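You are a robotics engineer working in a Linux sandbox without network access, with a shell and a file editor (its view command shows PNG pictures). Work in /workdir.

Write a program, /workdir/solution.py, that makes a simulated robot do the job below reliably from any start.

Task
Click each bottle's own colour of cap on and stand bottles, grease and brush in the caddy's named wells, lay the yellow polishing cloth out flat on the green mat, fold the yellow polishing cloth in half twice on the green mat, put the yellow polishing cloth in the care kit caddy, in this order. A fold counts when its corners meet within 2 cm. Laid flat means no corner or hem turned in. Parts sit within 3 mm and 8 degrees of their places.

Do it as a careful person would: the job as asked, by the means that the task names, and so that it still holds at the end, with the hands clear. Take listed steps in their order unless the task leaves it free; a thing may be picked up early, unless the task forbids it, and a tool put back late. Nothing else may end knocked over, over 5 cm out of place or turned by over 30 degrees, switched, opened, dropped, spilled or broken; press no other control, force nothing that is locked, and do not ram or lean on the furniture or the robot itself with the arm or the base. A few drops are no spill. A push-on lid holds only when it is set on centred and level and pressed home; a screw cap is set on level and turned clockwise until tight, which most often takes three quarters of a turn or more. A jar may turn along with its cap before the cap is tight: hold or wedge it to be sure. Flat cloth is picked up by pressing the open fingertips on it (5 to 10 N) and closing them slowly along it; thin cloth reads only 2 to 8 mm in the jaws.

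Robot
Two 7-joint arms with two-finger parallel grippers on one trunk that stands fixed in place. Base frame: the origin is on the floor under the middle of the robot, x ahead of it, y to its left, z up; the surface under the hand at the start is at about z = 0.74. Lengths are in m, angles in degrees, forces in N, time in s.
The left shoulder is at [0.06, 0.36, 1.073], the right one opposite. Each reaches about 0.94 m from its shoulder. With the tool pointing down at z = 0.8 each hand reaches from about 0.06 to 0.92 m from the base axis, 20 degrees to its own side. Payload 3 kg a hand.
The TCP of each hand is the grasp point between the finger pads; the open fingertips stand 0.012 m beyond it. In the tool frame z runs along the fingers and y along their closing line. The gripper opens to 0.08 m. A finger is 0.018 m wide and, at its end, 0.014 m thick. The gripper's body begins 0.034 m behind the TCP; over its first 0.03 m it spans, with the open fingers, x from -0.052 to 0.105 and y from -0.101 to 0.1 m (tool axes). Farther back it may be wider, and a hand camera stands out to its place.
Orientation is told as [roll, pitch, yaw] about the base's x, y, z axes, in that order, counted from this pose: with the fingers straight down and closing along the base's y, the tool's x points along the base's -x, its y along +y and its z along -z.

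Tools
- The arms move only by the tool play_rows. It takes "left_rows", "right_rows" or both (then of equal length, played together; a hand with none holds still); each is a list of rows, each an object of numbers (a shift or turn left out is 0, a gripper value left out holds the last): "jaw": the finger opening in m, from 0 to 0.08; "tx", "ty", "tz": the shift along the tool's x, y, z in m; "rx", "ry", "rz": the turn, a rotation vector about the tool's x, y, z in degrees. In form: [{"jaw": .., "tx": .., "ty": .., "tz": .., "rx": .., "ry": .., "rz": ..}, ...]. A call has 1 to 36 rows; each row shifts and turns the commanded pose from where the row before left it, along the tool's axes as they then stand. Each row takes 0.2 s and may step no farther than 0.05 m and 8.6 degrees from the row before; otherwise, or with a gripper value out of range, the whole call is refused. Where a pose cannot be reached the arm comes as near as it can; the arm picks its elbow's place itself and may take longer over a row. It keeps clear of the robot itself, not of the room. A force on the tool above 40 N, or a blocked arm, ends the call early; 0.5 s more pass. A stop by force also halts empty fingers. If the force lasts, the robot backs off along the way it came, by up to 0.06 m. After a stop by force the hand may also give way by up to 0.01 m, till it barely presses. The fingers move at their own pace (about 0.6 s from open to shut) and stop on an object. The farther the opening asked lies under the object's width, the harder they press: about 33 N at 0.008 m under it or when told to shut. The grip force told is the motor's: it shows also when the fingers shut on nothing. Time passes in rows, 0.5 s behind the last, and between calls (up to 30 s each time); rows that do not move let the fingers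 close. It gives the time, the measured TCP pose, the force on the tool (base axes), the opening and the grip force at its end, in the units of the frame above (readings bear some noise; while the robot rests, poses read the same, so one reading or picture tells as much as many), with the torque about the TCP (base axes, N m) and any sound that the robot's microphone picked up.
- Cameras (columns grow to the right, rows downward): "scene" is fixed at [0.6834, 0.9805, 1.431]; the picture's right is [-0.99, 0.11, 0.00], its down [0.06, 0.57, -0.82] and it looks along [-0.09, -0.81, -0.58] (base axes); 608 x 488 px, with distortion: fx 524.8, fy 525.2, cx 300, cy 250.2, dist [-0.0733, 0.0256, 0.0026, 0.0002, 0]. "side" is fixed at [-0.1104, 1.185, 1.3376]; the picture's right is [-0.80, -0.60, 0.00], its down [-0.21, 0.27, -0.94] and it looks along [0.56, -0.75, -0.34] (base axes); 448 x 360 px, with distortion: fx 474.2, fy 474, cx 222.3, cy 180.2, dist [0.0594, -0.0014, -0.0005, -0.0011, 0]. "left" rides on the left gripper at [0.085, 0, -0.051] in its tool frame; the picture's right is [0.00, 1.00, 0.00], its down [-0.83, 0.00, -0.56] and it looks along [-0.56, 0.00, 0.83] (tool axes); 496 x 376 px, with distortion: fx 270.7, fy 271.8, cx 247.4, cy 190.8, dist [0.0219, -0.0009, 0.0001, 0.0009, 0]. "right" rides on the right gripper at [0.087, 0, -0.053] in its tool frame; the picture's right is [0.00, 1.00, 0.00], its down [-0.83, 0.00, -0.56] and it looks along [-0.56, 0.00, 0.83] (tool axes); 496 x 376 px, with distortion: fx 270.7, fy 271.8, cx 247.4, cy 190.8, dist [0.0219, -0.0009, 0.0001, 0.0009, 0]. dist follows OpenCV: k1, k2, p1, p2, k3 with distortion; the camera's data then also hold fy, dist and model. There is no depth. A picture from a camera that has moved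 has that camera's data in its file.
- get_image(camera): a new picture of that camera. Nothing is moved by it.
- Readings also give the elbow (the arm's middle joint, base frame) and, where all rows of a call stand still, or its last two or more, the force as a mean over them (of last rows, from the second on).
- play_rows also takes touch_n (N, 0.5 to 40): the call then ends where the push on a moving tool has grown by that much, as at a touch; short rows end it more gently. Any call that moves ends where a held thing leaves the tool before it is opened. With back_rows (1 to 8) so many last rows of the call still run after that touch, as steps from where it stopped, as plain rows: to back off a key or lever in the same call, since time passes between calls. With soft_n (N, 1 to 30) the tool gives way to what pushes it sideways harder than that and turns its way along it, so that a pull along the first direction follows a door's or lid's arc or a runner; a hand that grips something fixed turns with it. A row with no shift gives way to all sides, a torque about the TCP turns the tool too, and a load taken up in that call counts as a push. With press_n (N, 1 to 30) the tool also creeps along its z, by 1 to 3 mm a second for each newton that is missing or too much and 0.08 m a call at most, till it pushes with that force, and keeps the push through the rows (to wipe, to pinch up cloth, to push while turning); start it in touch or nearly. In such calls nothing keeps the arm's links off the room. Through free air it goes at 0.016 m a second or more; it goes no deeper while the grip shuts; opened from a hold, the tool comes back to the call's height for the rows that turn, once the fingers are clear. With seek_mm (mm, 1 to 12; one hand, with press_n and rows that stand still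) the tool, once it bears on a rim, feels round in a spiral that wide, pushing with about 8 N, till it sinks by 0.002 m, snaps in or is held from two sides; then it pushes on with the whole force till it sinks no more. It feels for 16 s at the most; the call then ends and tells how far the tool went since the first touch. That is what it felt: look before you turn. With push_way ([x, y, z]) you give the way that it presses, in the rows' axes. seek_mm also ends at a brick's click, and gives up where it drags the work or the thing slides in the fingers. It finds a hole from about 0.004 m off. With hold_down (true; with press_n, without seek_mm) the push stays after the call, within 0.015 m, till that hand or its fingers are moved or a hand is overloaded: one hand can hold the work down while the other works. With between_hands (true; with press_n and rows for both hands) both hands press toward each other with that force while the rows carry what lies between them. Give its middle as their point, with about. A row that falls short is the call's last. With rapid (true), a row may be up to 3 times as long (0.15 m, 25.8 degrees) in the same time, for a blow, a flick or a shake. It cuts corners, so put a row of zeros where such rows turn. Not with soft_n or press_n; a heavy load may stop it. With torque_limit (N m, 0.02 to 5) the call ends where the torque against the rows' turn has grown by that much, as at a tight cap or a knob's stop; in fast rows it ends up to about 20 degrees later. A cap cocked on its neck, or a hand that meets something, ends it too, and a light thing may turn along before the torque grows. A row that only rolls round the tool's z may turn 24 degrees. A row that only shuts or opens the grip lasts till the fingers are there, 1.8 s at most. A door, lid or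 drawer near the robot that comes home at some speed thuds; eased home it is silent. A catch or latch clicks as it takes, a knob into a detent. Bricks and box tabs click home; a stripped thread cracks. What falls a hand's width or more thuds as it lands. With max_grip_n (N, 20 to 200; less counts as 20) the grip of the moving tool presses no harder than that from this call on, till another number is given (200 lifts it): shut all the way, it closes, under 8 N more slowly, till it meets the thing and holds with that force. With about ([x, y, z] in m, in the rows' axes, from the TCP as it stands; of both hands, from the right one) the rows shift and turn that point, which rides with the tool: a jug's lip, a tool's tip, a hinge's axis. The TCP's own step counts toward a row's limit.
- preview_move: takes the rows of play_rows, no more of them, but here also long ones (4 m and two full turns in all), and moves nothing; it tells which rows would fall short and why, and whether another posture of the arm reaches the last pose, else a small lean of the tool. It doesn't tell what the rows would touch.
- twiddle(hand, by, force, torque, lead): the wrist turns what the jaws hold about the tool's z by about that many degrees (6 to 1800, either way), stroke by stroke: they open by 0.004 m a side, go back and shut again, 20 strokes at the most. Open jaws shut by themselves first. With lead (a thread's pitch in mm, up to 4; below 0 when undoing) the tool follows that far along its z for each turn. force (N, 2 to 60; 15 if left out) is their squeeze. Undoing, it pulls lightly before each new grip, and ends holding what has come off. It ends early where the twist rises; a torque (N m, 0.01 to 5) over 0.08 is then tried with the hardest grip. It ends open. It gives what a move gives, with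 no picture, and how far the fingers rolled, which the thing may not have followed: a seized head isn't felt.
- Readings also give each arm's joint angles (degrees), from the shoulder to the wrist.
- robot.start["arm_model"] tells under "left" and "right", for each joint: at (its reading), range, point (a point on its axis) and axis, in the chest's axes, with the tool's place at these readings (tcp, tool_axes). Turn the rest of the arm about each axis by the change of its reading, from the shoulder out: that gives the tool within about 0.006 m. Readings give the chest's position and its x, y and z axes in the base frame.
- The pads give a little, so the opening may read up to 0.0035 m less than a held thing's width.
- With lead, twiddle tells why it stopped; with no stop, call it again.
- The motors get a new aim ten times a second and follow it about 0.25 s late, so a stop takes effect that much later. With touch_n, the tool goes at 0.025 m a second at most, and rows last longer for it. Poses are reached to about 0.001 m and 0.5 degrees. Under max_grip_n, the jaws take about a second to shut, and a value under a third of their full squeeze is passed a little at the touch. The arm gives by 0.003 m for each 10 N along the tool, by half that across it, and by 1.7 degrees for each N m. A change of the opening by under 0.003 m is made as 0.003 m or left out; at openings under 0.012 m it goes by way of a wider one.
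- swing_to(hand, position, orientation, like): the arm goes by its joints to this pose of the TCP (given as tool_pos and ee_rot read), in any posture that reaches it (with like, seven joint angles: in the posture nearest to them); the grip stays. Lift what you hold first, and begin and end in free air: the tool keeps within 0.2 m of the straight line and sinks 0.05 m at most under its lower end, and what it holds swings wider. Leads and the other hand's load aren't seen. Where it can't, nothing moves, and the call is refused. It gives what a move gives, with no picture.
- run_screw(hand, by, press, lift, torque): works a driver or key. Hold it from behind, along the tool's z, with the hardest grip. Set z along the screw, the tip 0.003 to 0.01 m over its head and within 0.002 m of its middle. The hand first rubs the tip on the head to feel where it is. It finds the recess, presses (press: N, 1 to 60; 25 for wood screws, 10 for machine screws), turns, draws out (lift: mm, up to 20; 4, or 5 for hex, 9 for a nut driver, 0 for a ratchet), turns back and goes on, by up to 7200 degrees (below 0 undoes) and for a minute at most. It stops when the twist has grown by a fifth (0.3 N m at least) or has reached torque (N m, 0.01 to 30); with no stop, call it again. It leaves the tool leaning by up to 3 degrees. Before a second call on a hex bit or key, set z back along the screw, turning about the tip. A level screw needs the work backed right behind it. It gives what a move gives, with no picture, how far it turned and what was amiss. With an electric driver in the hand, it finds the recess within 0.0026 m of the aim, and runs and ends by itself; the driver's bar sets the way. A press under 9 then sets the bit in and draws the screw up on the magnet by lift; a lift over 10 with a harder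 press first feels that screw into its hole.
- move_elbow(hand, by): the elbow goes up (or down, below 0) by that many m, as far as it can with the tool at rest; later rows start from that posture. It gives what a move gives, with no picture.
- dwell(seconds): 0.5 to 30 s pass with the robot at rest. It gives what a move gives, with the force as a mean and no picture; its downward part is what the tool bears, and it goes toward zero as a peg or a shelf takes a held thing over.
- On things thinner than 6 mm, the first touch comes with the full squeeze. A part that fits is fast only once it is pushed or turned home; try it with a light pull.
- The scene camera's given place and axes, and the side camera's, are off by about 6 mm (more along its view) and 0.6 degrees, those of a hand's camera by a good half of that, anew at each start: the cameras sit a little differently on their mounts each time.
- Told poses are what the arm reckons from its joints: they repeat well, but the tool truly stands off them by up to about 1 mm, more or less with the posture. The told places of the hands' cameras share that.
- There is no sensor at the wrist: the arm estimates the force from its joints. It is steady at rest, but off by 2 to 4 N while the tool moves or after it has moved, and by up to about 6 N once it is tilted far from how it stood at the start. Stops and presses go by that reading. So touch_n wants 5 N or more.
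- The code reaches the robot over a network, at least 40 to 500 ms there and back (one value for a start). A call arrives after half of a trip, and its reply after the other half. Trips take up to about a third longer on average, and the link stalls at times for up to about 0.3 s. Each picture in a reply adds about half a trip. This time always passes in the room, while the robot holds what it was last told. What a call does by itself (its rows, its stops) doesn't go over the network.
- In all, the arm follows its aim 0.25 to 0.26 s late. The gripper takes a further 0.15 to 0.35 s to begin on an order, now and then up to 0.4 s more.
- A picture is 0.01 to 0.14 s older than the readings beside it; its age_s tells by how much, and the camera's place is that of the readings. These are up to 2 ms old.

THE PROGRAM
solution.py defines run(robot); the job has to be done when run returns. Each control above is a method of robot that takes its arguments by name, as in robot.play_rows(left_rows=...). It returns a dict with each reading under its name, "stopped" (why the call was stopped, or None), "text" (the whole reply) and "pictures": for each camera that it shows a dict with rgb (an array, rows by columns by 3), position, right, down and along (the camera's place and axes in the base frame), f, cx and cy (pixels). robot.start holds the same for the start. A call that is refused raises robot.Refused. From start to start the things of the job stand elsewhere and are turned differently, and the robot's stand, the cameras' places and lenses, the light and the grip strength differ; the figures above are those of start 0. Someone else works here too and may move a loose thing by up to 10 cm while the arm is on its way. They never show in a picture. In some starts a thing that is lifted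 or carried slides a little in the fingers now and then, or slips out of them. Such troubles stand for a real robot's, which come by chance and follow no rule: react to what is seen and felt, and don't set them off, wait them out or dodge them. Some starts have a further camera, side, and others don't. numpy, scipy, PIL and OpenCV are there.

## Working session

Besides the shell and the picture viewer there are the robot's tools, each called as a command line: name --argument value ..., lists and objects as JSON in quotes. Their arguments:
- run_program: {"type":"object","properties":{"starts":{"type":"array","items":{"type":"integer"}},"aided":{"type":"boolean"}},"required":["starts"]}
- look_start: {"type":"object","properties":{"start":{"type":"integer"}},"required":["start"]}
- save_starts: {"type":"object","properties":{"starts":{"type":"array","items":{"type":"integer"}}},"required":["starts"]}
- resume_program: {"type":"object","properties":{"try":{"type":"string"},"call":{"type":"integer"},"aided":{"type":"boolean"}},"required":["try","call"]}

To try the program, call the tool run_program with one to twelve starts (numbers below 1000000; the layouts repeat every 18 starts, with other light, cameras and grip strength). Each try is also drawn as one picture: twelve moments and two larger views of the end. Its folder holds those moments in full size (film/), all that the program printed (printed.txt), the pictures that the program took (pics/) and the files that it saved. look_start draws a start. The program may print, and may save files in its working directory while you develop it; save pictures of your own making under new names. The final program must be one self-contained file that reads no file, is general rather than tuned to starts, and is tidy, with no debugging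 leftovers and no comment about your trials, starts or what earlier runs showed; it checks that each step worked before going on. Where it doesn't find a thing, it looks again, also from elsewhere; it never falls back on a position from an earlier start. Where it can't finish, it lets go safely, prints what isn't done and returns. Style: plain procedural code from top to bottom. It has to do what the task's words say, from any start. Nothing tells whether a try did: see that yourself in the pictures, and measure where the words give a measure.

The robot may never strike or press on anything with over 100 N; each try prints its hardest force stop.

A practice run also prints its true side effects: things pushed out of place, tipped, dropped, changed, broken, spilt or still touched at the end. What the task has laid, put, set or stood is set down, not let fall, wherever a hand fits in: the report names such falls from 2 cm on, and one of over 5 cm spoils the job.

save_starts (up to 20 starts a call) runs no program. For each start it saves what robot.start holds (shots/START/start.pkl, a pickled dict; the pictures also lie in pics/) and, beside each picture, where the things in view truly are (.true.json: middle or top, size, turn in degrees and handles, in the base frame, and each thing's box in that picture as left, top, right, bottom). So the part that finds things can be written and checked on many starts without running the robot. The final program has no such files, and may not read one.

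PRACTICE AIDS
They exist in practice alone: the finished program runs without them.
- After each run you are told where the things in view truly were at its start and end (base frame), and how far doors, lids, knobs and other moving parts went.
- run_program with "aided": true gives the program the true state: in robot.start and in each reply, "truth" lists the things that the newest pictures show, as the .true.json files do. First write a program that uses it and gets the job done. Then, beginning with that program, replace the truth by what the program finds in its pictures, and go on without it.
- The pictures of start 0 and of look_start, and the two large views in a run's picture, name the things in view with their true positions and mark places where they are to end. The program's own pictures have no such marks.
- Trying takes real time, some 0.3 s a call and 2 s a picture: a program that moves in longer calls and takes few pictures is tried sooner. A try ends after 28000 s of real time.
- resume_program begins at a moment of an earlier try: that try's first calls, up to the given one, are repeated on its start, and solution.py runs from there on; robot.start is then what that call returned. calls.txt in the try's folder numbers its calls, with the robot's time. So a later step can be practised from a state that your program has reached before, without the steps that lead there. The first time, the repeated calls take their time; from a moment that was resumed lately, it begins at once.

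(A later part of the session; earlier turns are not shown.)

```bash
cd /workdir && cat src/p4_cloth.py
```

```text
# ---------------------------------------------------------------- pinching the cloth

def weak_hand():
    """The hand that reaches less of the mat."""
    return max(HANDS, key=lambda hand: distance(world['mat'], shoulder(hand)))


def strong_hand():
    return OTHER[weak_hand()]


def holding_spot():
    """Where the weak hand can hold the cloth without barring the other arm's way to the mat."""
    side = np.sign(bench_coords(shoulder(weak_hand()))[1] - bench_coords(shoulder(strong_hand()))[1])
    return bench_point(-0.24, 0.115 * side)[:2]


def see_cloth(span=0.4):
    """Looks at the whole cloth with a free hand's camera, from farther and from elsewhere if need be."""
    hands = [hand for hand in HANDS if hand not in world['pinched']]
    for count, place in enumerate([None] * 3 + [place for lookout in CLOTH_LOOKOUTS for place in (lookout, None)]):
        try:
            view = look_at(bench_point(*place) if place else at_height(world['cloth'], TABLE), span + 0.04 * (count % 3), hands)
        except Trouble as trouble:
            print(f'Could not look for the cloth from one place: {trouble}.')
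            continue
        note_heaps(view)
        for hand in world['pinched']:
            view = hiding(view, box_corners(aims[hand], hand_boxes(0.0)))
        cloth = find_cloth(view)
        if cloth and cloth['area'] > 0.006:
            world['cloth'], world['eye'] = cloth['middle'], view['at']
            if cloth['whole'] or world['pinched']:
                return cloth
    raise Trouble('the cloth is not to be seen')


def brushing(places, height):
    """How deep the ends of a hand's body would dip into the T-shirt at some places, with the TCP at a height over the bench."""
    heights = cv2.dilate(world['heaps']['orange'], disc(2))
    cells = np.clip(np.round(grid_cells(world['heap_grid'], places)).astype(int), 0, np.array(heights.shape[::-1]) - 1)
    return np.maximum(heights[cells[..., 1], cells[..., 0]] - height - 0.03, 0)


def pinch_options(hand, corner, closing, slack, layers=1):
    """The costs and poses of a hand that pinches a corner, closing along a way or within some slack of it."""
    if distance(corner['at'], shoulder(hand)) > 0.9:
        return []
    points, inward, options = clutter('yellow', 'orange'), angle_of(corner['inward']), []
    for turn in range(-slack, slack + 1, 15):
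        askew = wrap(closing + turn - inward, 180)
        way = heading(inward + askew)
        point = corner['at'] + PINCHES[layers]['inset'] * heading(inward - 0.6 * np.clip(askew, -45, 45)) + PINCHES[layers]['depth'] * way
        cost = abs(turn) / 20 + max(abs(askew) - 50, 0) / 10 + 40 * brushing(point + np.outer([-0.1, 0.1], way), TIP).max()
        options += [(cost + more, pose) for more, pose in poses_at(
            hand, at_height(point, floor_at(point) + TIP), closing + turn + np.array([-90, 90]), PINCHES[layers]['jaw'], points, range(-30, 31, 6))]
    return options


def pair_options(left, right, slack, layers=1):
    """The costs and poses of both hands pinching a corner each, their pads along the hem between them."""
    closing = angle_of(right['at'] - left['at']) + 90
    options = [sorted(pinch_options(hand, corner, closing, slack, layers), key=lambda option: option[0])[:12 if slack else None]
               for hand, corner in zip(HANDS, (left, right))]
    pairs = [(a[0] + b[0] + crowding(poses), poses) for a, b in itertools.product(*options) for poses in [{'left': a[1], 'right': b[1]}]]
    return sorted((pair for pair in pairs if np.isfinite(pair[0])), key=lambda pair: pair[0])[:30]


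def crowding(poses):
    gap = arms_gap(poses)
    return 200 * max(0.033 - gap, 0) if gap > CROWD else np.inf


def closing_rows(pose, inward, jaw):
    """Rows that shut the fingers while the inner one stays put: it pins all layers, and the outer one sweeps their edges up."""
    side, openings = np.sign(tool_axes(pose)[:2, 1] @ inward), np.append(np.linspace(jaw, 0.013, 8), 0.0)
    return [{'jaw': float(after), 'ty': float(side * min(before - after, 0.008) / 2)} for before, after in zip(openings, openings[1:])] + [{}] * 4


def pinch(poses, corners, layers=1):
    """Brings one or both hands over their corners, looks again where those lie, presses on them and shuts the fingers."""
    starts = {}
    for hand in sorted(poses, key=lambda hand: hand != weak_hand()):
        pose, corner = poses[hand], corners[hand]
        above = shifted(pose, dz=0.1)
        aside = shifted(above, *0.07 * unit((pose - aims[OTHER[hand]])[:2]))
        travel(hand, aside if world['pinched'] and can_reach(hand, aside) else above, jaw=PINCHES[layers]['jaw'])
        world['pinched'].add(hand)
        move(hand, above)
        pose = shifted(pose, *(corner_again(look(hand), corner, world['eye']) - corner['at']))
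        starts[hand] = shifted(pose, *-0.012 * tool_axes(pose)[:, 2])
    move_hands({hand: [shifted(pose, dz=0.03), pose] for hand, pose in starts.items()}, step=0.015)
    rows = {hand + '_rows': [{}] * 7 + closing_rows(poses[hand], corners[hand]['inward'], PINCHES[layers]['jaw']) for hand in poses}
    stopped = call('play_rows', **rows, press_n=PINCHES[layers]['press'], max_grip_n=20)['stopped']
    aims.update({hand: measured_pose(hand) for hand in poses})
    if stopped:
        raise Trouble(stopped)
    check_pinches(poses)
    move_hands({hand: [shifted(aims[hand], dz=0.04)] for hand in poses}, step=0.02, rest=1)
    check_pinches(poses, layers)


def check_pinches(hands=HANDS, layers=1):
    if any(width(hand) < PINCHES[layers]['least'] for hand in hands):
        raise Trouble('the fingers do not hold the cloth')


def release(*hands, forward=(0.0, 0.0)):
    """Opens the fingers and draws the hands back. Going forward meanwhile keeps the rear finger from dragging the cloth."""
    opened = {hand: shifted(aims[hand], *0.008 * np.array(forward)) for hand in hands}
    move_hands({hand: [pose] for hand, pose in opened.items()}, jaw=0.018, rest=2)
    clear = {hand: shifted(pose, *-0.05 * tool_axes(pose)[:, 2]) for hand, pose in opened.items()}
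    move_hands({hand: [pose, lifted(hand, pose, TRAVEL_Z)] for hand, pose in clear.items()}, step=0.015)
    world['pinched'] -= set(hands)


def put_cloth_down():
    """After a mishap: lowers what still hangs from the hands on to the bench and lets go of it."""
    holders = [hand for hand in world['pinched'] if PINCHES[1]['least'] <= width(hand) < 0.02]
    if len(holders) == 1 and aims[holders[0]][2] > MAT_TOP + 0.1:
        for hand in world['pinched'] - set(holders):
            release(hand)
        lay_by_one(holders[0], heading(aims[holders[0]][3] + 90))
    if holders:
        move_hands({hand: [reaching(hand, at_height(aims[hand], min(aims[hand][2], floor_at(aims[hand][:2]) + 0.025)), aims[hand][3], aims[hand][4:])]
                    for hand in holders}, step=0.015)
    if world['pinched']:
        release(*world['pinched'])


# ---------------------------------------------------------------- laying the cloth

def lay_by_one(hand, inward):
    """Hangs the cloth from one hand and lays it out, trailing it toward the weak hand's holding spot."""
    end = holding_spot()
    spots = make_grid(bench_point(-0.02, 0.0), world['mat_yaw'], 0.2, 0.11, 0.01).reshape(-1, 2)
    start = max((spot for spot in spots if in_reach(hand, at_height(spot, MAT_TOP + HANG))),
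                key=lambda spot: min(distance(spot, end), 0.42) - 0.3 * abs(bench_coords(spot)[1]))
    run, way = distance(start, end), unit(end - start)
    wanted = aims[hand][3] + angle_of(-way) - angle_of(inward)
    yaw = min(yaw_choices(hand, end, wanted), key=lambda choice: abs(wrap(choice - wanted)) + 0.01 * abs(choice - aims[hand][3]))
    high = MAT_TOP + HANG + 0.05
    before = start - 0.04 * heading(bearing(hand, start))
    there = [reaching(hand, at_height(aims[hand], high), aims[hand][3]), reaching(hand, at_height(before, high), yaw)]
    down = [reaching(hand, at_height(start + along * way, MAT_TOP + up), yaw)
            for along, up in ((0.0, HANG), (0.06, HANG - 0.045), (run, max(HANG - 0.03 - run, TIP + 0.006)))]
    make_way(hand, there + down)
    move(hand, *there, step=0.025, rest=2)
    check_pinches([hand])
    move(hand, *down, step=0.02)
    world['cloth'] = end - 0.17 * way
    check_pinches([hand])


def station(sweep, along, up):
    """The poses of both hands at one place of a sweep.

    A sweep has a base point and a way to go, the line from the left hand to the right one and their span,
    and for each hand a grip: its yaw off that line, and how far its fingers lean toward the other hand.
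    """
    middle, line = sweep['base'] + along * heading(sweep['way']), heading(sweep['line'])
    return {hand: reaching(hand, at_height(middle + side * sweep['span'] / 2 * line, MAT_TOP + up),
                           sweep['line'] + sweep[hand][0], -side * sweep[hand][1] * line) for hand, side in zip(HANDS, (-1, 1))}


def sweep_of(poses):
    """The sweep on which two hands stand."""
    line = wrap(angle_of(poses['right'] - poses['left']) + 90) - 90
    return {'base': (poses['left'] + poses['right'])[:2] / 2, 'way': 0.0, 'line': line, 'span': distance(poses['left'], poses['right']),
            **{hand: np.array([poses[hand][3] - line, -side * poses[hand][4:] @ heading(line)]) for hand, side in zip(HANDS, (-1, 1))}}


def strain(hand, poses, points):
    """What it costs a hand to pass through some poses of a sweep."""
    free = all(can_reach(hand, pose) and room_gap(pose, 0.03, points) > 0.002 and wrist_clears(hand, pose, points) for pose in poses)
    return max(np.linalg.norm(pose[4:]) for pose in poses) / 20 if free else np.inf


def sweep_sketches(span, places, ground, sides, strictness, toward):
    """For each line and way, the cost and the sweep with the base that suits the arms and the mat best."""
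    bases = make_grid(bench_point(-0.08, 0.0), world['mat_yaw'], 0.15, 0.15, 0.006).reshape(-1, 2)
    natural = angle_of(sum(heading(bearing(hand, bench_point(-0.1, 0.0))) for hand in HANDS)) - 90
    for line, side in itertools.product(natural + wrap(world['mat_yaw'] + np.arange(0, 360, 10) - natural), sides):
        way, across = heading(line + side), heading(line)
        patch = bases[:, None] + [along * way + aside * (span / 2 + 0.01) * across for along in ground for aside in (-1, 1)]
        costs = strictness * np.maximum(np.abs(bench_coords(patch)) + 0.006 - MAT_SIZE / 2, 0).max(axis=(1, 2))
        for hand, aside in zip(HANDS, (-1, 1)):
            spots = bases[:, None] + np.outer(places[:, 0], way) + aside * span / 2 * across
            far = np.linalg.norm(spots - shoulder(hand)[:2], axis=2).max(axis=1)
            costs += far + 25 * np.maximum(far - 0.79, 0) + 1000 * np.maximum(far - 0.885, 0)
            costs += 40 * np.maximum(*(brushing(spots + end * way, places[:, 1]).max(axis=1) for end in (-0.1, 0.1)))
            if toward is not None and hand == weak_hand():
                costs += 15 * np.linalg.norm(spots[:, -1] - toward, axis=1)
        if abs(line - natural) < 80:
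            yield costs.min(), {'base': bases[costs.argmin()], 'way': line + side, 'line': line, 'span': span}


def plan_sweep(span, places, ground, sides=(90, -90), strictness=300, toward=None):
    """The sweep on which the arms best pass some places (along, up), with a stretch of its way lying on the mat."""
    points, now, plans = clutter('yellow', 'orange'), sweep_of(aims) if world['pinched'] else None, []
    for cost, sketch in sorted(sweep_sketches(span, places, ground, sides, strictness, toward), key=lambda sketch: sketch[0])[:14]:
        grips = []
        for hand in HANDS:
            options = []
            for grip in itertools.product(range(-360, 541, 180), (0, 6, 12, 18, 24)):
                poses = [station({**sketch, 'left': grip, 'right': grip}, *place)[hand] for place in places] \
                    if -230 < (sketch['line'] + grip[0] - bearing(hand, sketch['base'])) * (1 if hand == 'left' else -1) < 135 else []
                if poses and np.isfinite(strain(hand, poses, points)):
                    change = np.abs(grip - now[hand]) @ [1 / 50, 1 / 8] if now else grip[1] / 20
                    options.append((change + strain(hand, poses, points), np.array(grip, float), poses))
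            grips.append(options)
        for left, right in itertools.product(*grips):
            crowded = max(crowding({'left': a, 'right': b}) for a, b in zip(left[2], right[2]))
            turn = abs(sketch['line'] - now['line']) / 60 if now else 0
            plans.append((cost + left[0] + right[0] + crowded + turn, {**sketch, 'left': left[1], 'right': right[1]}))
    if not cheapest(plans):
        raise Trouble('the arms have no way to lay the cloth')
    return cheapest(plans)[1]


def follow(stations, **options):
    move_hands({hand: [poses[hand] for poses in stations] for hand in HANDS}, **options)
    check_pinches()


def hang_taut(sweep, place):
    """Hangs the cloth from both hands at a place of a sweep and draws it taut. Gives the sweep with the span that this allows."""
    now, strong = sweep_of(aims), strong_hand()
    outward = heading(sweep['line']) * (1 if strong == 'right' else -1)

    def widened(span):
        return {**sweep, 'span': span, 'base': sweep['base'] + (span - sweep['span']) / 2 * outward}

    start = widened(min(now['span'], sweep['span']) - 0.003)
    goal = {**start, 'base': start['base'] + place[0] * heading(sweep['way']), 'way': 0.0}
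    stations = [station({key: now[key] + share * (goal[key] - now[key]) for key in now}, 0.0, up * place[1])
                for share, up in ((0.1, 0.4), (0.25, 0.7), (0.45, 0.95), (0.6, 1.0), (0.8, 1.0), (1.0, 1.0))]
    follow(stations, step=0.025, rest=4)
    move(strong, station(widened(sweep['span'] + 0.035), *place)[strong], step=0.003, touch_n=5)
    check_pinches()
    return widened(sweep_of(aims)['span'] - 0.01)


def cloth_side(cloth, poses):
    """On which side of the line from the left hand to the right one the cloth lies: 90 or -90."""
    return 90 * np.sign((cloth['middle'] - poses['left'][:2]) @ heading(sweep_of(poses)['line'] + 90))


def lay_by_two(cloth, adjacent):
    """Hangs the cloth from both hands and lays it out. Tells whether they seem to hold the two ends of a hem."""
    path = LAY_PATH if adjacent else LAY_PATH * [0.8, 0.9]
    if adjacent:
        sweep = plan_sweep(SIDE - 0.015, path[[0, -1]], (-SIDE / 2, SIDE / 2), [-cloth_side(cloth, aims)])
    else:
        sweep = plan_sweep(SIDE + 0.04, path[[0, -1]], (-0.11, 0.11), strictness=30, toward=holding_spot())
    sweep = hang_taut(sweep, path[0])
    follow([station(sweep, *place) for place in path], step=0.015)
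    world['cloth'] = sweep['base']
    world['leading'] = [aims[hand][:2] for hand in HANDS]
    return SIDE - 0.05 < sweep['span'] < SIDE


# ---------------------------------------------------------------- spreading the cloth

def lies_flat(cloth):
    """Whether the cloth is a full square with four sharp corners, all of it on the mat."""
    tips = [tip['at'] for tip in box_tips(cloth)]
    sharp = all(any(corner['quality'] > 0.4 and distance(corner['at'], tip) < 0.008 for corner in cloth['corners']) for tip in tips)
    full = all(abs(distance(a, b) - SIDE) < 0.012 for a, b in zip(tips, tips[1:] + tips[:1])) and cloth['area'] > 0.95 * SIDE ** 2
    return sharp and full and (np.abs(bench_coords(cloth['outline'])) < MAT_SIZE / 2 + 0.005).all()


def take_both_corners(cloth):
    """Lays the cloth out by two corners that look as if they share a hem. Tells whether there were any."""
    options = []
    for left, right in itertools.permutations([corner for corner in cloth['corners'] if corner['quality'] > 0.35], 2):
        span = distance(left['at'], right['at'])
        option = 0.2 < span < SIDE + 0.012 and cheapest(pair_options(left, right, 45))
        if option:
            used = sum(distance(corner['at'], place) < 0.05 for corner in (left, right) for place in world['leading'])
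            options.append((option[0] / 4 + 2 * used - 3 * (left['quality'] + right['quality']), option[1], {'left': left, 'right': right}))
    if options:
        pinch(*cheapest(options)[1:])
        lay_by_two(cloth, True)
        release(*HANDS)
    return bool(options)


def take_one_corner(cloth):
    """Takes the likeliest corner, with the weak hand if it can, and lays the cloth out by it."""
    hands = [hand for hand in HANDS if distance(cloth['middle'], shoulder(OTHER[hand])) > 0.45]
    best = cheapest((cost / 8 - 3 * corner['quality'] + (hand != weak_hand()), hand, pose, corner)
                    for corner in cloth['corners'] for hand in hands or HANDS
                    for cost, pose in pinch_options(hand, corner, angle_of(corner['inward']), 75, 1 + (corner['quality'] < 0.3)))
    if best is None:
        raise Trouble('no hand can get at the cloth')
    _, hand, pose, corner = best
    pinch({hand: pose}, {hand: corner})
    lay_by_one(hand, corner['inward'])
    world['leading'] = []
    if hand != weak_hand() or corner['quality'] < 0.3:
        release(hand)


def take_second_corner(cloth):
    """While the weak hand holds a corner, takes the next corner, or else the hem near the far one, and lays the cloth out by both."""
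    hand, held, outline = strong_hand(), aims[weak_hand()], cloth['outline']
    options = []
    for corner in cloth['corners']:
        span = np.linalg.norm(at_height(corner['at'], MAT_TOP) - held[:3])
        if corner['quality'] > 0.3 and 0.19 < span < SIDE + 0.005:
            options += [(cost / 8 - 2 - 3 * corner['quality'] + 10 * abs(span - SIDE), pose, corner, True)
                        for cost, pose in pinch_options(hand, corner, angle_of(corner['at'] - held[:2]) + 90, 90)]
    tip = int(np.linalg.norm(outline - held[:2], axis=1).argmax())
    for steps in (-40, 40, -28, 28):
        behind, at, ahead = outline[(tip + steps + np.array([-5, 0, 5])) % len(outline)]
        hem = {'at': at, 'inward': heading(angle_of(ahead - behind) + 90)}
        off_diagonal = abs((at - held[:2]) @ heading(angle_of(outline[tip] - held[:2]) + 90))
        options += [(cost / 8 - 20 * off_diagonal, pose, hem, False) for cost, pose in pinch_options(hand, hem, angle_of(hem['inward']), 45)]
    if not options:
        raise Trouble('the other hand cannot get at the cloth')
    _, pose, corner, adjacent = cheapest(options)
    pinch({hand: pose}, {hand: corner})
    release(*(HANDS if lay_by_two(cloth, adjacent) and adjacent else [hand]))


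def spread_cloth():
    for _ in range(SPREAD_TRIES):
        cloth = see_cloth()
        if world['pinched']:
            take_second_corner(cloth)
        elif lies_flat(cloth):
            return
        elif not take_both_corners(cloth):
            take_one_corner(cloth)
    raise Trouble('the cloth does not lie flat')


# ---------------------------------------------------------------- folding and stowing the cloth

def folding_sweep(cloth, poses):
    """The sweep on which two hands fold the cloth, once they have pinched it."""
    sweep = sweep_of(poses)
    line = sweep['line'] + wrap(rectangle(cloth['outline'])[1] - sweep['line'], 90)
    way = line - cloth_side(cloth, poses)
    return {**sweep, 'line': line, 'way': way, 'base': sweep['base'] - FOLD_PATH[0, 0] * heading(way)}


def folding_cost(cloth, poses, points):
    stations = [station(folding_sweep(cloth, poses), *place) for place in FOLD_PATH[[1, -1]]]
    return sum(strain(hand, [poses[hand] for poses in stations], points) for hand in HANDS) + max(map(crowding, stations))


def lower_corner(hand, near, outward, way):
    """Where the corner of the cloth's lower half lies that a hand is heading for."""
    cloth = find_cloth(look(hand), MAT_TOP + 0.004)
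    lying = cloth['outline'][(cloth['outline'] - aims[hand][:2]) @ way < -0.01] if cloth else np.zeros((0, 2))
    tip = tip_of(lying, near, outward - way, 0.08)
    if tip is None:
        raise Trouble("the cloth's lower half is not where it was left")
    return tip


def on_lower_corners(sweep, layers):
    """The sweep, moved so that it ends on the corners of the lower half. The hand that holds a fold follows the other one."""
    way, line, overhang = heading(sweep['way']), heading(sweep['line']), PINCHES[layers]['inset'] - 0.004
    ends, shifts = {hand: sweep['base'] + side * sweep['span'] / 2 * line for hand, side in zip(HANDS, (-1, 1))}, {}
    for hand, outward in zip(HANDS, (-line, line)):
        if layers == 1 or outward @ heading(world['spines'][0]) < 0:
            shifts[hand] = lower_corner(hand, ends[hand], outward, way) - overhang * outward - ends[hand]
    left, right = (ends[hand] + shifts.get(hand, shifts.get(OTHER[hand])) for hand in HANDS)
    turn = wrap(angle_of(right - left) - sweep['line'])
    return {**sweep, 'base': (left + right) / 2, 'way': sweep['way'] + turn, 'line': sweep['line'] + turn,
            'span': min(distance(left, right), SIDE / layers - 2 * overhang)}


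def fold(layers):
    """Takes a side by its corners, lifts it, and lays it over on to the opposite side."""
    cloth, points = see_cloth(), clutter('yellow', 'orange')
    tips = box_tips(cloth)
    sides = [(tips[k], tips[(k + 1) % 4]) for k in range(0, 4, layers)]
    best = cheapest((cost + folding_cost(cloth, poses, points), poses, {'left': left, 'right': right})
                    for side in sides for left, right in (side, side[::-1]) for cost, poses in pair_options(left, right, 0, layers))
    if best is None:
        raise Trouble('the hands cannot get at a side of the cloth')
    pinch(*best[1:], layers)
    lay_over(folding_sweep(cloth, aims), layers)


def lay_over(sweep, layers):
    follow([station(sweep, *place) for place in FOLD_PATH[:-4]], step=0.012)
    for place in FOLD_PATH[-4:-1]:
        follow([station(sweep, *place)], step=0.012)
        sweep = on_lower_corners(sweep, layers)
    along, up = LANDING[layers]
    follow([station(sweep, along + 0.012, up + 0.012), station(sweep, along, up)], step=0.008)
    release(*HANDS, forward=-heading(sweep['way']))
    world['cloth'], world['spines'] = sweep['base'] + SIDE / 4 * heading(sweep['way']), world['spines'][:layers - 1] + [sweep['way']]


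def turn_strip():
    """Presses the open fingers on the once folded cloth and slides it to where both hands can fold it again."""
    hand, cloth, run = strong_hand(), see_cloth(), FOLD_PATH[0, 0]
    sweep = plan_sweep(SIDE / 2 - 0.03, np.array([(run, TIP), *FOLD_PATH[[1, -1]]]), (run + 0.02 - SIDE, run + 0.02))
    here, along, _, _ = rectangle(cloth['outline'])
    there, points = sweep['base'] + (run + 0.02 - SIDE / 2) * heading(sweep['way']), clutter('yellow', 'orange')
    starts, ends = (poses_at(hand, at_height(place, MAT_TOP + TIP), [yaw - 90, yaw + 90], 0.08, points)
                    for place, yaw in ((here, along), (there, sweep['way'])))
    best = cheapest((a[0] + b[0] + abs(a[1][3] - b[1][3]) / 20, a[1], b[1]) for a, b in itertools.product(starts, ends))
    if best is None:
        raise Trouble('no hand can turn the cloth')
    _, start, end = best
    make_way(hand, [start, end])
    travel(hand, shifted(start, dz=0.05), jaw=0.08)
    move(hand, shifted(start, dz=0.01), step=0.015)
    call('play_rows', **{hand + '_rows': [{}] * 7}, press_n=7)
    aims[hand] = measured_pose(hand)
    move(hand, make_pose(at_height(end, aims[hand][2]), end[3]), step=0.006, turn=4, press_n=7)
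    move(hand, shifted(end, dz=0.06), step=0.02)
    world['cloth'], world['spines'] = there, [world['spines'][0] + end[3] - start[3]]


def stow_cloth():
    """Takes the folded cloth by its last fold and lays it in the caddy's tray."""
    hand = strong_hand()
    search('caddy')
    cloth = see_cloth(0.3)
    middle, yaw, _, _ = rectangle(cloth['outline'])
    across, outward = (heading(spine + wrap(yaw - spine, 90)) for spine in world['spines'])
    offsets = cloth['outline'] - middle
    spine = {'at': middle + (offsets[np.abs(offsets @ across) < 0.015] @ outward).max() * outward, 'inward': -outward}
    best = cheapest(pinch_options(hand, spine, angle_of(outward), 0, 4))
    if best is None:
        raise Trouble('the hand cannot get at the folded cloth')
    pinch({hand: best[1]}, {hand: spine}, 4)
    tray, points, lays = caddy_points(world['caddy'], TRAY), clutter('yellow'), []
    for way in world['caddy'][2] + np.arange(0, 360, 90):
        for yaw in yaw_choices(hand, tray, aims[hand][3] + way - angle_of(outward), 360):
            path = [reaching(hand, at_height(tray + along * heading(way), CADDY_FLOOR + up), yaw) for along, up in STOW_PATH]
            gap = min(room_gap(pose, 0.03, points[points[:, 2] > CADDY_TOP]) for pose in path)
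            lays.append((abs(yaw - aims[hand][3]) / 100 + 200 * max(0.03 - gap, 0) if gap > 0.003 else np.inf, path))
    if not cheapest(lays):
        raise Trouble('the hand has no way into the tray')
    path = cheapest(lays)[1]
    make_way(hand, path)
    move(hand, lifted(hand, aims[hand], path[0][2]), path[0], step=0.015, turn=5, rest=3)
    check_pinches([hand], 4)
    move(hand, *path[1:], step=0.012)
    release(hand)
    world['cloth'] = tray


def find_mat_closely():
    """Corrects the mat's place from a hand camera's view of all of it."""
    mat = find_mat([look_at(bench_point(-0.03, 0.0), 0.42)])
    if mat and distance(mat[0], world['mat']) < 0.04:
        world['mat'], world['mat_yaw'] = mat
```

```bash
cd /workdir && cat src/p2_vision.py
```

```text
# ---------------------------------------------------------------- pictures

def prepared(picture, camera):
    """A picture with its camera's pose as arrays, its colour maps, and the pixels that no finger hides."""
    view = {'camera': camera, 'rgb': balanced(picture['rgb'].astype(np.float32)),
            'told': (np.array(picture['position']), np.array([picture[name] for name in ('right', 'down', 'along')])),
            'lens': np.array([[picture['f'], 0, picture['cx']], [0, picture.get('fy', picture['f']), picture['cy']], [0, 0, 1]]),
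            'dist': np.array(picture.get('dist', np.zeros(5)), float)}
    view = mounted(view, mounts.get(camera, np.zeros(6)))
    view.update(colour_maps(view['rgb']), free=np.ones(view['rgb'].shape[:2], np.float32))
    if camera in HANDS:
        pose = measured_pose(camera)
        for box in hand_boxes(width(camera))[len(HAND_BOXES):]:
            view = hiding(view, box_corners(pose, [box]))
    return view


def hiding(view, points, margin=4):
    """The view without the patch that some points span."""
    free, hull = view['free'].copy(), cv2.convexHull(project(view, points).astype(np.int32))
    cv2.polylines(cv2.fillConvexPoly(free, hull, 0.0), [hull], True, 0.0, 2 * margin)
    return {**view, 'free': free}


def mounted(view, mount):
    """The view with its camera shifted (mm) and turned (degrees) in its own axes."""
    point, axes = view['told']
    turn = Rotation.from_rotvec(mount[3:], degrees=True).as_matrix()
    return {**view, 'at': point + mount[:3] @ axes / 1000, 'axes': turn.T @ axes}


def look(camera):
    return prepared(call('get_image', camera=camera)['pictures'][camera], camera)


def ramp(value, low, high):
    return np.clip((value - low) / (high - low), 0, 1).astype(np.float32)


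def balanced(rgb):
    """The picture without the colour cast that its grey things show."""
    pixels = rgb[::4, ::4].reshape(-1, 3)
    top = pixels.max(axis=1)
    grey = (top > 50) & (top < 240) & (pixels.min(axis=1) > 0.68 * top) & (pixels @ [-0.5, 1, -0.5] < 0.07 * top)
    if grey.sum() < 200:
        return rgb
    cast = np.median(pixels[grey] / pixels[grey].mean(axis=1, keepdims=True), axis=0)
    glare = ramp(rgb.min(axis=2, keepdims=True), 225, 250)
    return rgb / (cast + glare * (cast.min() - cast))


def colour_maps(rgb):
    """For each colour of the job, how surely each pixel has it (0 to 1)."""
    r, g, b = cv2.GaussianBlur(rgb, (0, 0), 0.7).transpose(2, 0, 1)
    top, low = np.maximum(np.maximum(r, g), b) + 10, np.minimum(np.minimum(r, g), b)
    redness = (r - g) / np.maximum(r - b, 1)
    warm = ramp((r - b) / top, 0.25, 0.45)
    greenness = g - (r + b) / 2
    greenish = ramp(greenness / top, 0.07, 0.13) * ramp((g - np.maximum(r, b)) / top, 0.0, 0.06)
    of_mat = greenness[(greenish > 0.9) & (greenness < 0.22 * top)]
    glaring = ramp(greenness / (np.percentile(of_mat, 80) if len(of_mat) > 3000 else 20), 1.25, 1.55)
    return {'blue': ramp((b - np.maximum(r, 0.9 * g)) / np.minimum(top, 150), 0.14, 0.32), 'mat': greenish,
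            'green': greenish * np.maximum(ramp(greenness / top, 0.235, 0.3), glaring),
            'yellow': warm * ramp(redness, 0.46, 0.41) * ramp((g - b) / top, 0.22, 0.32),
            'wood': warm * ramp(redness, 0.36, 0.41) * ramp(redness, 0.64, 0.58),
            'orange': warm * ramp(redness, 0.58, 0.64),
            'grey': ramp((top - 10 - low) / top, 0.3, 0.2), 'light': np.log(low + 10),
            'cream': np.log(low + 10) + 1.5 * np.clip(np.log((r + 10) / (b + 10)), -0.1, 0.1)}


def project(view, points):
    local = (np.asarray(points, float) - view['at']) @ view['axes'].T
    x, y = np.moveaxis(local[..., :2] / np.maximum(local[..., 2:], 1e-3), -1, 0)
    k1, k2, p1, p2, k3 = view['dist']
    r2 = np.minimum(x * x + y * y, 4.0)
    gain = 1 + k1 * r2 + k2 * r2 ** 2 + k3 * r2 ** 3
    bent = np.stack([x * gain + 2 * p1 * x * y + p2 * (r2 + 2 * x * x), y * gain + p1 * (r2 + 2 * y * y) + 2 * p2 * x * y], -1)
    return np.clip(bent * np.diag(view['lens'])[:2] + view['lens'][:2, 2], -2000, 2000)


def on_level(view, pixels, z):
    """Where the rays through some pixels meet the level z."""
    flat = cv2.undistortPoints(np.asarray(pixels, float).reshape(-1, 1, 2), view['lens'], view['dist']).reshape(-1, 2)
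    rays = np.column_stack([flat, np.ones(len(flat))]) @ view['axes']
    return view['at'][:2] + rays[:, :2] * (np.reshape(z, (-1, 1)) - view['at'][2]) / np.minimum(rays[:, 2:], -1e-3)


def make_grid(middle, yaw, half_length, half_width, cell):
    """Level points in rows and columns; the columns advance along the yaw."""
    along, across = (np.arange(-round(half / cell), round(half / cell) + 1) * cell for half in (half_length, half_width))
    return middle[:2] + along[None, :, None] * heading(yaw) + across[:, None, None] * heading(yaw + 90)


def grid_points(grid, cells):
    return grid[0, 0] + np.asarray(cells, float) @ np.array([grid[0, 1] - grid[0, 0], grid[1, 0] - grid[0, 0]])


def grid_cells(grid, points):
    return (points - grid[0, 0]) @ np.linalg.inv(np.array([grid[0, 1] - grid[0, 0], grid[1, 0] - grid[0, 0]]))


def from_above(view, grid, z, *names):
    """The named maps of a view as they would look from straight above, if all lay on the level z."""
    pixels = project(view, np.dstack([grid, np.full(grid.shape[:2], z)])).astype(np.float32)
    return [cv2.remap(view[name], pixels, None, cv2.INTER_LINEAR) for name in names]


def disc(radius):
    return cv2.getStructuringElement(cv2.MORPH_ELLIPSE, (2 * radius + 1, 2 * radius + 1))


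def blobs(mask, least=1):
    """The connected patches of a mask, largest first, each as its cells (column, row)."""
    count, labels, stats, _ = cv2.connectedComponentsWithStats(mask.astype(np.uint8))
    order = [k for k in 1 + np.argsort(-stats[1:count, cv2.CC_STAT_AREA]) if stats[k, cv2.CC_STAT_AREA] >= least]
    return [np.argwhere(labels == k)[:, ::-1] for k in order[:40]]


def rectangle(points):
    """Middle, yaw of the long side, length and breadth of the least rectangle round some points."""
    middle, (a, b), yaw = cv2.minAreaRect((points * 1000).astype(np.float32))
    return np.array(middle) / 1000, yaw if a >= b else yaw + 90, max(a, b) / 1000, min(a, b) / 1000


# ---------------------------------------------------------------- finding the mat, the wall and the caddy

def find_mat(views):
    """The mat's middle and the yaw of its long side, pointing away from the robot; None if it isn't seen."""
    grid = make_grid(np.array([0.65, 0.0]), 0, 0.6, 1.0, 0.004)
    best = None
    for view in views:
        green = cv2.morphologyEx((from_above(view, grid, MAT_TOP, 'mat')[0] > 0.5).astype(np.uint8), cv2.MORPH_OPEN, disc(7))
        for cells in blobs(green, 3000)[:1]:
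            middle, yaw, length, breadth = rectangle(grid_points(grid, cells))
            error = abs(length - MAT_SIZE[0]) + abs(breadth - MAT_SIZE[1]) + (0 if view['camera'] in HANDS else 0.015)
            yaw = angle_of(middle) + wrap(yaw - angle_of(middle), 180)
            if error < 0.12 and (best is None or error < best[0]):
                best = error, middle + (MAT_SIZE[0] - length) / 2 * heading(yaw), yaw
    return best and best[1:]


def find_wall(views):
    """The v of the bench's back edge: the first long step in brightness behind the mat."""
    grid = make_grid(bench_point(-0.1, -0.55), world['mat_yaw'], 0.4, 0.2, 0.004)
    edges = []
    for view in views:
        light, free, grey = from_above(view, grid, TABLE, 'light', 'free', 'grey')
        clear = cv2.erode((free * grey > 0.5).astype(np.uint8), disc(3)) > 0
        steps = np.where(clear, cv2.Sobel(cv2.GaussianBlur(light, (0, 0), 1.5), -1, 0, 1) / 8, np.nan)
        profile = np.array([abs(np.nanmedian(row)) if np.isfinite(row).sum() > 30 else 0.0 for row in steps])
        strong = np.flatnonzero(profile > max(0.012, 0.5 * profile.max()))
        if len(strong):
            edges.append(bench_coords(grid[strong[-1], 0])[1] - 0.005)
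    return float(np.median(edges)) if edges else None


def find_words(view, middle, reach):
    """White words on a dark ground near a point: for each its pixel, its place and its length."""
    grid = make_grid(middle, 0, reach, reach, 0.0006)
    light, free, grey = from_above(view, grid, CADDY_TOP, 'light', 'free', 'grey')
    ground = cv2.morphologyEx(cv2.GaussianBlur(light, (0, 0), 1.0), cv2.MORPH_OPEN, disc(12))
    shine = np.clip(np.exp(light - ground) - 1.2, 0, None) * (grey > 0.3)
    letters = (shine > np.maximum(0.3, 0.3 * cv2.dilate(shine, disc(8)))).astype(np.uint8)
    inside = cv2.erode((free > 0.5).astype(np.uint8), disc(4))
    words = []
    for cells in blobs(cv2.morphologyEx(letters, cv2.MORPH_CLOSE, disc(4)), 300):
        place, yaw, length, breadth = rectangle(grid_points(grid, cells))
        if 0.018 < length < 0.07 and 0.005 < breadth < 0.018 and inside[cells[:, 1], cells[:, 0]].all():
            place = grid_points(grid, cells.mean(axis=0))
            words.append({'pixel': project(view, at_height(place, CADDY_TOP)), 'yaw': yaw, 'length': length, 'breadth': breadth})
    return words


def caddy_points(caddy, local):
    """Points of the caddy (u along its row of wells, v toward its tray) in the base frame."""
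    return caddy[:2] + np.asarray(local)[..., :2] @ np.array([heading(caddy[2]), heading(caddy[2] + 90)])


def find_caddy(view, near, reach=0.25):
    """The caddy's x, y and yaw from its labels, with the pairs (label, pixel) behind them; or None."""
    words = find_words(view, near, reach)
    pairs = [(k, word, on_level(view, word['pixel'], label[2])[0]) for word in words for k, label in enumerate(LABELS)
             if abs(word['length'] - label[3]) < 0.003 and abs(word['breadth'] - label[4]) < 0.003]
    best = None
    for (k1, word1, at1), (k2, word2, at2) in itertools.combinations(pairs, 2):
        if k1 == k2 or abs(distance(at1, at2) - distance(LABELS[k1], LABELS[k2])) > 0.004:
            continue
        yaw = angle_of(at2 - at1) - angle_of(LABELS[k2] - LABELS[k1])
        caddy = np.array([*(at1 - caddy_points([0, 0, yaw], LABELS[k1])), yaw])
        agree = [(k, word, at) for k, word, at in pairs
                 if distance(at, caddy_points(caddy, LABELS[k])) < 0.005 and abs(wrap(word['yaw'] - yaw, 180)) < 12]
        score = len(agree) - 50 * sum(abs(word['length'] - LABELS[k, 3]) for k, word, _ in agree)
        if 'caddy' in world:
            score += 0.8 * (abs(wrap(yaw - world['caddy'][2])) < 40)
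        if score > 2.4 and (best is None or score > best[0]):
            best = score, caddy, agree
    if best is None:
        return None
    _, caddy, agree = best
    labels, places = LABELS[[k for k, _, _ in agree]], np.array([at for _, _, at in agree])
    caddy = least_squares(lambda guess: 1000 * (caddy_points(guess, labels) - places).ravel(), caddy, loss='soft_l1').x
    return caddy, [(k, word['pixel']) for k, word, _ in agree]


def fit_mount(sightings, caddy):
    """How a hand's camera sits on its mount, from several views of the labels; also the mean miss in mm."""
    def misses(unknown):
        found = [1000 * (on_level(mounted(view, unknown[:6]), [pixel for _, pixel in seen], LABELS[[k for k, _ in seen], 2])
                         - caddy_points(unknown[6:] * [0.001, 0.001, 1], LABELS[[k for k, _ in seen]])).ravel()
                 for view, seen in sightings]
        return np.concatenate(found + [0.3 * unknown[:6] / [3, 3, 3, 0.35, 0.35, 0.35]])
    fit = least_squares(misses, np.concatenate([np.zeros(6), caddy * [1000, 1000, 1]]), loss='soft_l1', f_scale=0.4)
    return fit.x[:6], np.abs(fit.fun[:-6]).mean()


# ---------------------------------------------------------------- finding the parts

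def outline(name, section, yaw):
    """Points round a stretch of a part, given as pairs of height and radius, about the middle of its foot."""
    if name == 'brush':
        flat = np.array([[a, b] for a in np.linspace(-0.03, 0.03, 7) for b in (-0.01, 0.01)]) @ np.array([heading(yaw), heading(yaw + 90)])
        return np.array([[*point, z] for z, _ in section for point in flat])
    return np.array([[*(radius * heading(angle)), z] for z, radius in section for angle in range(0, 360, 15)])


def stencil(view, grid, level, name, foot, yaw):
    """Weights that add up to 1 where the part's colour should show and to -1 on a band round the part."""
    canvas = np.zeros(grid.shape[:2], np.uint8)
    for coloured, section in sections(name):
        rays = foot + outline(name, section, yaw) - view['at']
        cells = grid_cells(grid, view['at'][:2] + rays[:, :2] * (level - view['at'][2]) / rays[:, 2:])
        cv2.fillConvexPoly(canvas, cv2.convexHull(np.round(cells * 16).astype(np.int32)), 2 if coloured else 1, shift=4)
    band = (cv2.dilate(canvas, disc(round(0.004 / distance(grid[0, 0], grid[0, 1])))) > 0) & (canvas == 0)
    return ((canvas == 2) / max((canvas == 2).sum(), 1) - band / max(band.sum(), 1)).astype(np.float32)


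def sections(name):
    """A part's stretches from the foot up, each with whether it bears the part's colour."""
    part = PARTS[name]
    if world['capped'].get(name):
        return part['sections'] + [(True, [(part['seat'], CAP_RADIUS), (part['seat'] + CAP_HEIGHT, CAP_RADIUS)])]
    return part['sections']


def skin(name, foot, yaw):
    """Points all over a part."""
    profile = np.array([level for _, section in sections(name) for level in section])
    heights = np.linspace(0, profile[-1, 0], 12)
    return foot + outline(name, np.column_stack([heights, np.interp(heights, *profile[np.argsort(profile[:, 0])].T)]), yaw)


def part_height(name):
    return sections(name)[-1][1][-1][0]


def fit_lid(view, foot, reach, cell):
    """Seeks the grease tub's pale round lid by its edge. Gives how well it fits (0 to 1), the foot and a yaw."""
    radius, level = grip_width('grease') / 2, foot[2] + part_height('grease')
    grid = make_grid(foot, 0, reach + radius + 0.004, reach + radius + 0.004, cell)
    cream, free, grey = from_above(view, grid, level, 'cream', 'free', 'grey')
    blur = max(0.8 * cell, (view['at'][2] - level) / view['lens'][0, 0])
    slopes = np.array(np.gradient(cv2.GaussianBlur(cream, (0, 0), blur / cell), cell))[::-1]
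    slopes *= cv2.erode(free, disc(1 + round(2 * blur / cell))) / np.hypot(np.linalg.norm(slopes, axis=0), 0.02 / blur)
    offsets = make_grid(np.zeros(2), 0, radius + 0.004, radius + 0.004, cell).transpose(2, 0, 1)
    spans = np.linalg.norm(offsets, axis=0) + 1e-9
    ring, inside = np.exp(-0.5 * ((spans - radius) / blur) ** 2), spans < radius - 0.002
    scores = sum(cv2.matchTemplate(slope.astype(np.float32), (-offset / spans * ring / ring.sum()).astype(np.float32), cv2.TM_CCORR)
                 for slope, offset in zip(slopes, offsets))
    scores *= ramp(cv2.matchTemplate(grey, (inside / inside.sum()).astype(np.float32), cv2.TM_CCORR), 0.4, 0.7)
    near_best = np.clip(scores - scores.max() + 0.03, 0, None)
    row, column = (np.average(index, weights=near_best) - size // 2 for index, size in zip(np.indices(scores.shape), scores.shape))
    return float(scores.max()), foot + [column * cell, row * cell, 0], 0.0


def fit_part(view, name, foot, yaw=0.0, reach=0.008, cell=0.0005):
    """Slides a part's stencil over a view. Gives how well it fits at best (0 to 1), the foot and the yaw."""
    if name == 'grease':
        return fit_lid(view, foot, reach, cell)
    level = foot[2] + 0.8 * part_height(name)
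    slant = distance(foot, view['at']) / max(view['at'][2] - foot[2] - part_height(name), 0.03)
    half = 0.045 + part_height(name) * min(slant, 1.5)
    yaws = yaw + np.arange(-6.0, 6.1, 1.0) if name == 'brush' else [0.0]
    for _ in range(2):
        grid = make_grid(foot, 0, half + reach, half + reach, cell)
        colour, free = from_above(view, grid, level, PARTS[name]['colour'], 'free')
        margin = round(reach / cell)
        inner = grid[margin:-margin, margin:-margin]
        scores = np.array([cv2.matchTemplate(colour * free, stencil(view, inner, level, name, foot, turn), cv2.TM_CCORR)
                           for turn in yaws])
        near_best = np.clip(scores - scores.max() + 0.01, 0, None)
        turn, row, column = (np.average(index, weights=near_best) for index in np.indices(scores.shape))
        foot, yaw = foot + [(column - margin) * cell, (row - margin) * cell, 0], float(np.interp(turn, range(len(yaws)), yaws))
        reach, yaws = 4 * cell, yaw + np.arange(-2.0, 2.1, 0.5) if name == 'brush' else [0.0]
    return float(scores.max()), foot, yaw


def view_middle(view):
    """The point of the bench in the middle of what a hand's camera sees past the fingers."""
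    return on_level(view, [[view['lens'][0, 2], 0.35 * len(view['free'])]], TABLE)[0]


def find_part(view, name):
    """The best fit of a part in a view; None if it isn't there."""
    if name == 'grease':
        guesses = [fit_lid(view, at_height(view_middle(view), TABLE), 0.33, 0.002)[1:]]
    else:
        mask = cv2.morphologyEx((view[PARTS[name]['colour']] * view['free'] > 0.5).astype(np.uint8), cv2.MORPH_OPEN, disc(1))
        level = TABLE + 0.8 * PARTS[name].get('seat', part_height(name))
        boxes = [rectangle(on_level(view, pixels, level)) for pixels in blobs(mask, 25)]
        guesses = [(middle, yaw) for middle, yaw, length, _ in boxes if length < 0.13]
    fits = [fit_part(view, name, at_height(middle, floor_at(middle)), yaw, 0.02, 0.001) for middle, yaw in guesses if on_bench(middle)]
    fits = [fit_part(view, name, at_height(foot, floor_at(foot)), yaw, 0.003) for score, foot, yaw in fits if score > 0.4]
    best = max(fits, key=lambda fit: fit[0], default=None)
    if best and name == 'grease':
        expected = name in world['parts'] and distance(best[1], world['parts'][name][0]) < 0.015
        return best if best[0] > (0.72 if expected else 0.82) else None
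    return best if best and best[0] > 0.55 else None


def on_bench(point):
    u, v = bench_coords(point)
    return -0.7 < u < 0.25 and world['wall'] < v < MAT_SIZE[1] / 2 + 0.05


def caddy_coords(points):
    caddy = world['caddy']
    return (np.asarray(points)[..., :2] - caddy[:2]) @ np.array([heading(caddy[2]), heading(caddy[2] + 90)]).T


def floor_at(point):
    """The height of what a part would stand on at a point."""
    if 'caddy' in world and (np.abs(caddy_coords(point)) < CADDY_SIZE / 2).all():
        return CADDY_FLOOR
    return MAT_TOP if (np.abs(bench_coords(point)) < MAT_SIZE / 2).all() else TABLE


# ---------------------------------------------------------------- finding the cloth

def find_cloth(view, level=CLOTH_LEVEL):
    """The cloth's outline (anticlockwise, a point every 2 mm), its area, middle and corners; None if it isn't seen."""
    grid = make_grid(view_middle(view), 0, 0.4, 0.4, 0.001)
    yellow, free = from_above(view, grid, level, 'yellow', 'free')
    mask = cv2.morphologyEx((yellow * free > 0.5).astype(np.uint8), cv2.MORPH_CLOSE, disc(1))
    contours = cv2.findContours(cv2.morphologyEx(mask, cv2.MORPH_OPEN, disc(1)), cv2.RETR_EXTERNAL, cv2.CHAIN_APPROX_NONE)[0]
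    contour = max(contours, key=cv2.contourArea, default=None)
    if contour is None or cv2.contourArea(contour) < 2000:
        return None
    cells = contour[::1 if cv2.contourArea(contour, True) > 0 else -1, 0].astype(float)
    cells = np.mean([np.roll(cells, k, axis=0) for k in (-1, 0, 1)], axis=0)
    way = np.cumsum(np.linalg.norm(cells - np.roll(cells, 1, axis=0), axis=1))
    cells = np.column_stack([np.interp(np.arange(0, way[-1], 2), way, axis, period=way[-1]) for axis in cells.T])
    clear = cv2.erode((free > 0.5).astype(np.uint8), disc(4), borderValue=0)[tuple(np.round(cells).astype(int).T[::-1])] > 0
    moments, points = cv2.moments(contour), grid_points(grid, cells)
    return {'outline': points, 'whole': clear.all(), 'area': moments['m00'] * 1e-6, 'corners': find_corners(points, clear),
            'middle': grid_points(grid, [moments['m10'] / moments['m00'], moments['m01'] / moments['m00']])}


def fit_line(points):
    """A point of the line through some points, its direction from the first to the last, and their scatter round it."""
    _, spread, axes = np.linalg.svd(points - points.mean(axis=0))
    return points.mean(axis=0), axes[0] * np.sign(axes[0] @ (points[-1] - points[0])), spread[1] / np.sqrt(len(points))


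def find_corners(outline, clear):
    """The tips of an outline, each with how much it looks like a corner of the cloth itself: square, sharp and straight."""
    ahead, behind = ((np.roll(outline, k, axis=0) - outline).T for k in (-8, 8))
    angles = (angle_of(behind) - angle_of(ahead)) % 360
    corners = []
    for k in np.flatnonzero((angles < 145) & (angles <= np.min([np.roll(angles, k) for k in range(-7, 8)], axis=0))):
        if clear[np.arange(k - 8, k + 9) % len(clear)].all():
            (a, first, bent_a), (b, second, bent_b) = (fit_line(outline[(k + way * np.arange(2, 14)) % len(outline)]) for way in (1, -1))
            angle = (angle_of(second) - angle_of(first)) % 360
            meet = a + first * np.linalg.lstsq(np.column_stack([first, -second]), b - a, rcond=None)[0][0]
            blunt = np.linalg.norm(outline - meet, axis=1).min()
            flaws = ((angle - 90) / 22) ** 2 + (max(blunt - 0.0012, 0) / 0.002) ** 2 + ((bent_a + bent_b) / 0.0015) ** 2
            corners.append({'at': meet if blunt < 0.004 else outline[k], 'inward': heading(angle_of(first) + angle / 2),
                            'quality': float(np.exp(-flaws / 2)), 'index': k})
    return corners


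def hem_flaws(cloth, a, b):
    """How little the outline, going anticlockwise from one tip to another, looks like one whole hem; under 6 it does."""
    line, outline = angle_of(b['at'] - a['at']), np.roll(cloth['outline'], -a['index'], axis=0)
    bend = np.abs((outline[:(b['index'] - a['index']) % len(outline)] - a['at']) @ heading(line + 90)).max()
    skews = wrap(np.array([angle_of(a['inward']) - 45, angle_of(b['inward']) - 135]) - line)
    return ((distance(a['at'], b['at']) - SIDE + 0.003) / 0.011) ** 2 + (bend / 0.016) ** 2 + ((skews / 16) ** 2).sum() + 2 - a['quality'] - b['quality']


def tip_of(outline, near, outward, reach, pull=0.0):
    """The point of an outline, within a reach of some place, that lies farthest in a direction; None if there is none.

    With some pull, the point of a straight stretch is the one abreast of the place.
    """
    points = outline[np.linalg.norm(outline - near, axis=1) < reach]
    return points[(points @ outward - pull * np.abs((points - near) @ [-outward[1], outward[0]])).argmax()] if len(points) else None


def corner_again(view, corner, eye):
    """Where a corner lies that was first seen from an eye. It may stand up from the mat, so it is sought along that first ray."""
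    cloth, foot, options = find_cloth(view), at_height(corner['at'], CLOTH_LEVEL), []
    for rise in np.arange(0.0, 0.04, 0.002) if cloth else ():
        place = on_level(view, project(view, foot + rise * (eye - foot) / (eye - foot)[2]), CLOTH_LEVEL)[0]
        tip = tip_of(cloth['outline'], place, -corner['inward'], 0.015, 0.4)
        if tip is not None:
            options.append((distance(tip, place) + 0.15 * rise, on_level(view, project(view, at_height(tip, CLOTH_LEVEL)), CLOTH_LEVEL + rise)[0]))
    if not options:
        raise Trouble('the cloth is not where it was seen')
    return cheapest(options)[1]


def box_tips(cloth):
    """The four corners, anticlockwise, of a cloth that is roughly a rectangle; the first two share a short side."""
    middle, yaw, _, _ = rectangle(cloth['outline'])
    return [{'at': tip_of(cloth['outline'], middle, heading(angle), 1.0), 'inward': -heading(angle)} for angle in yaw + np.arange(-45, 270, 90)]
```

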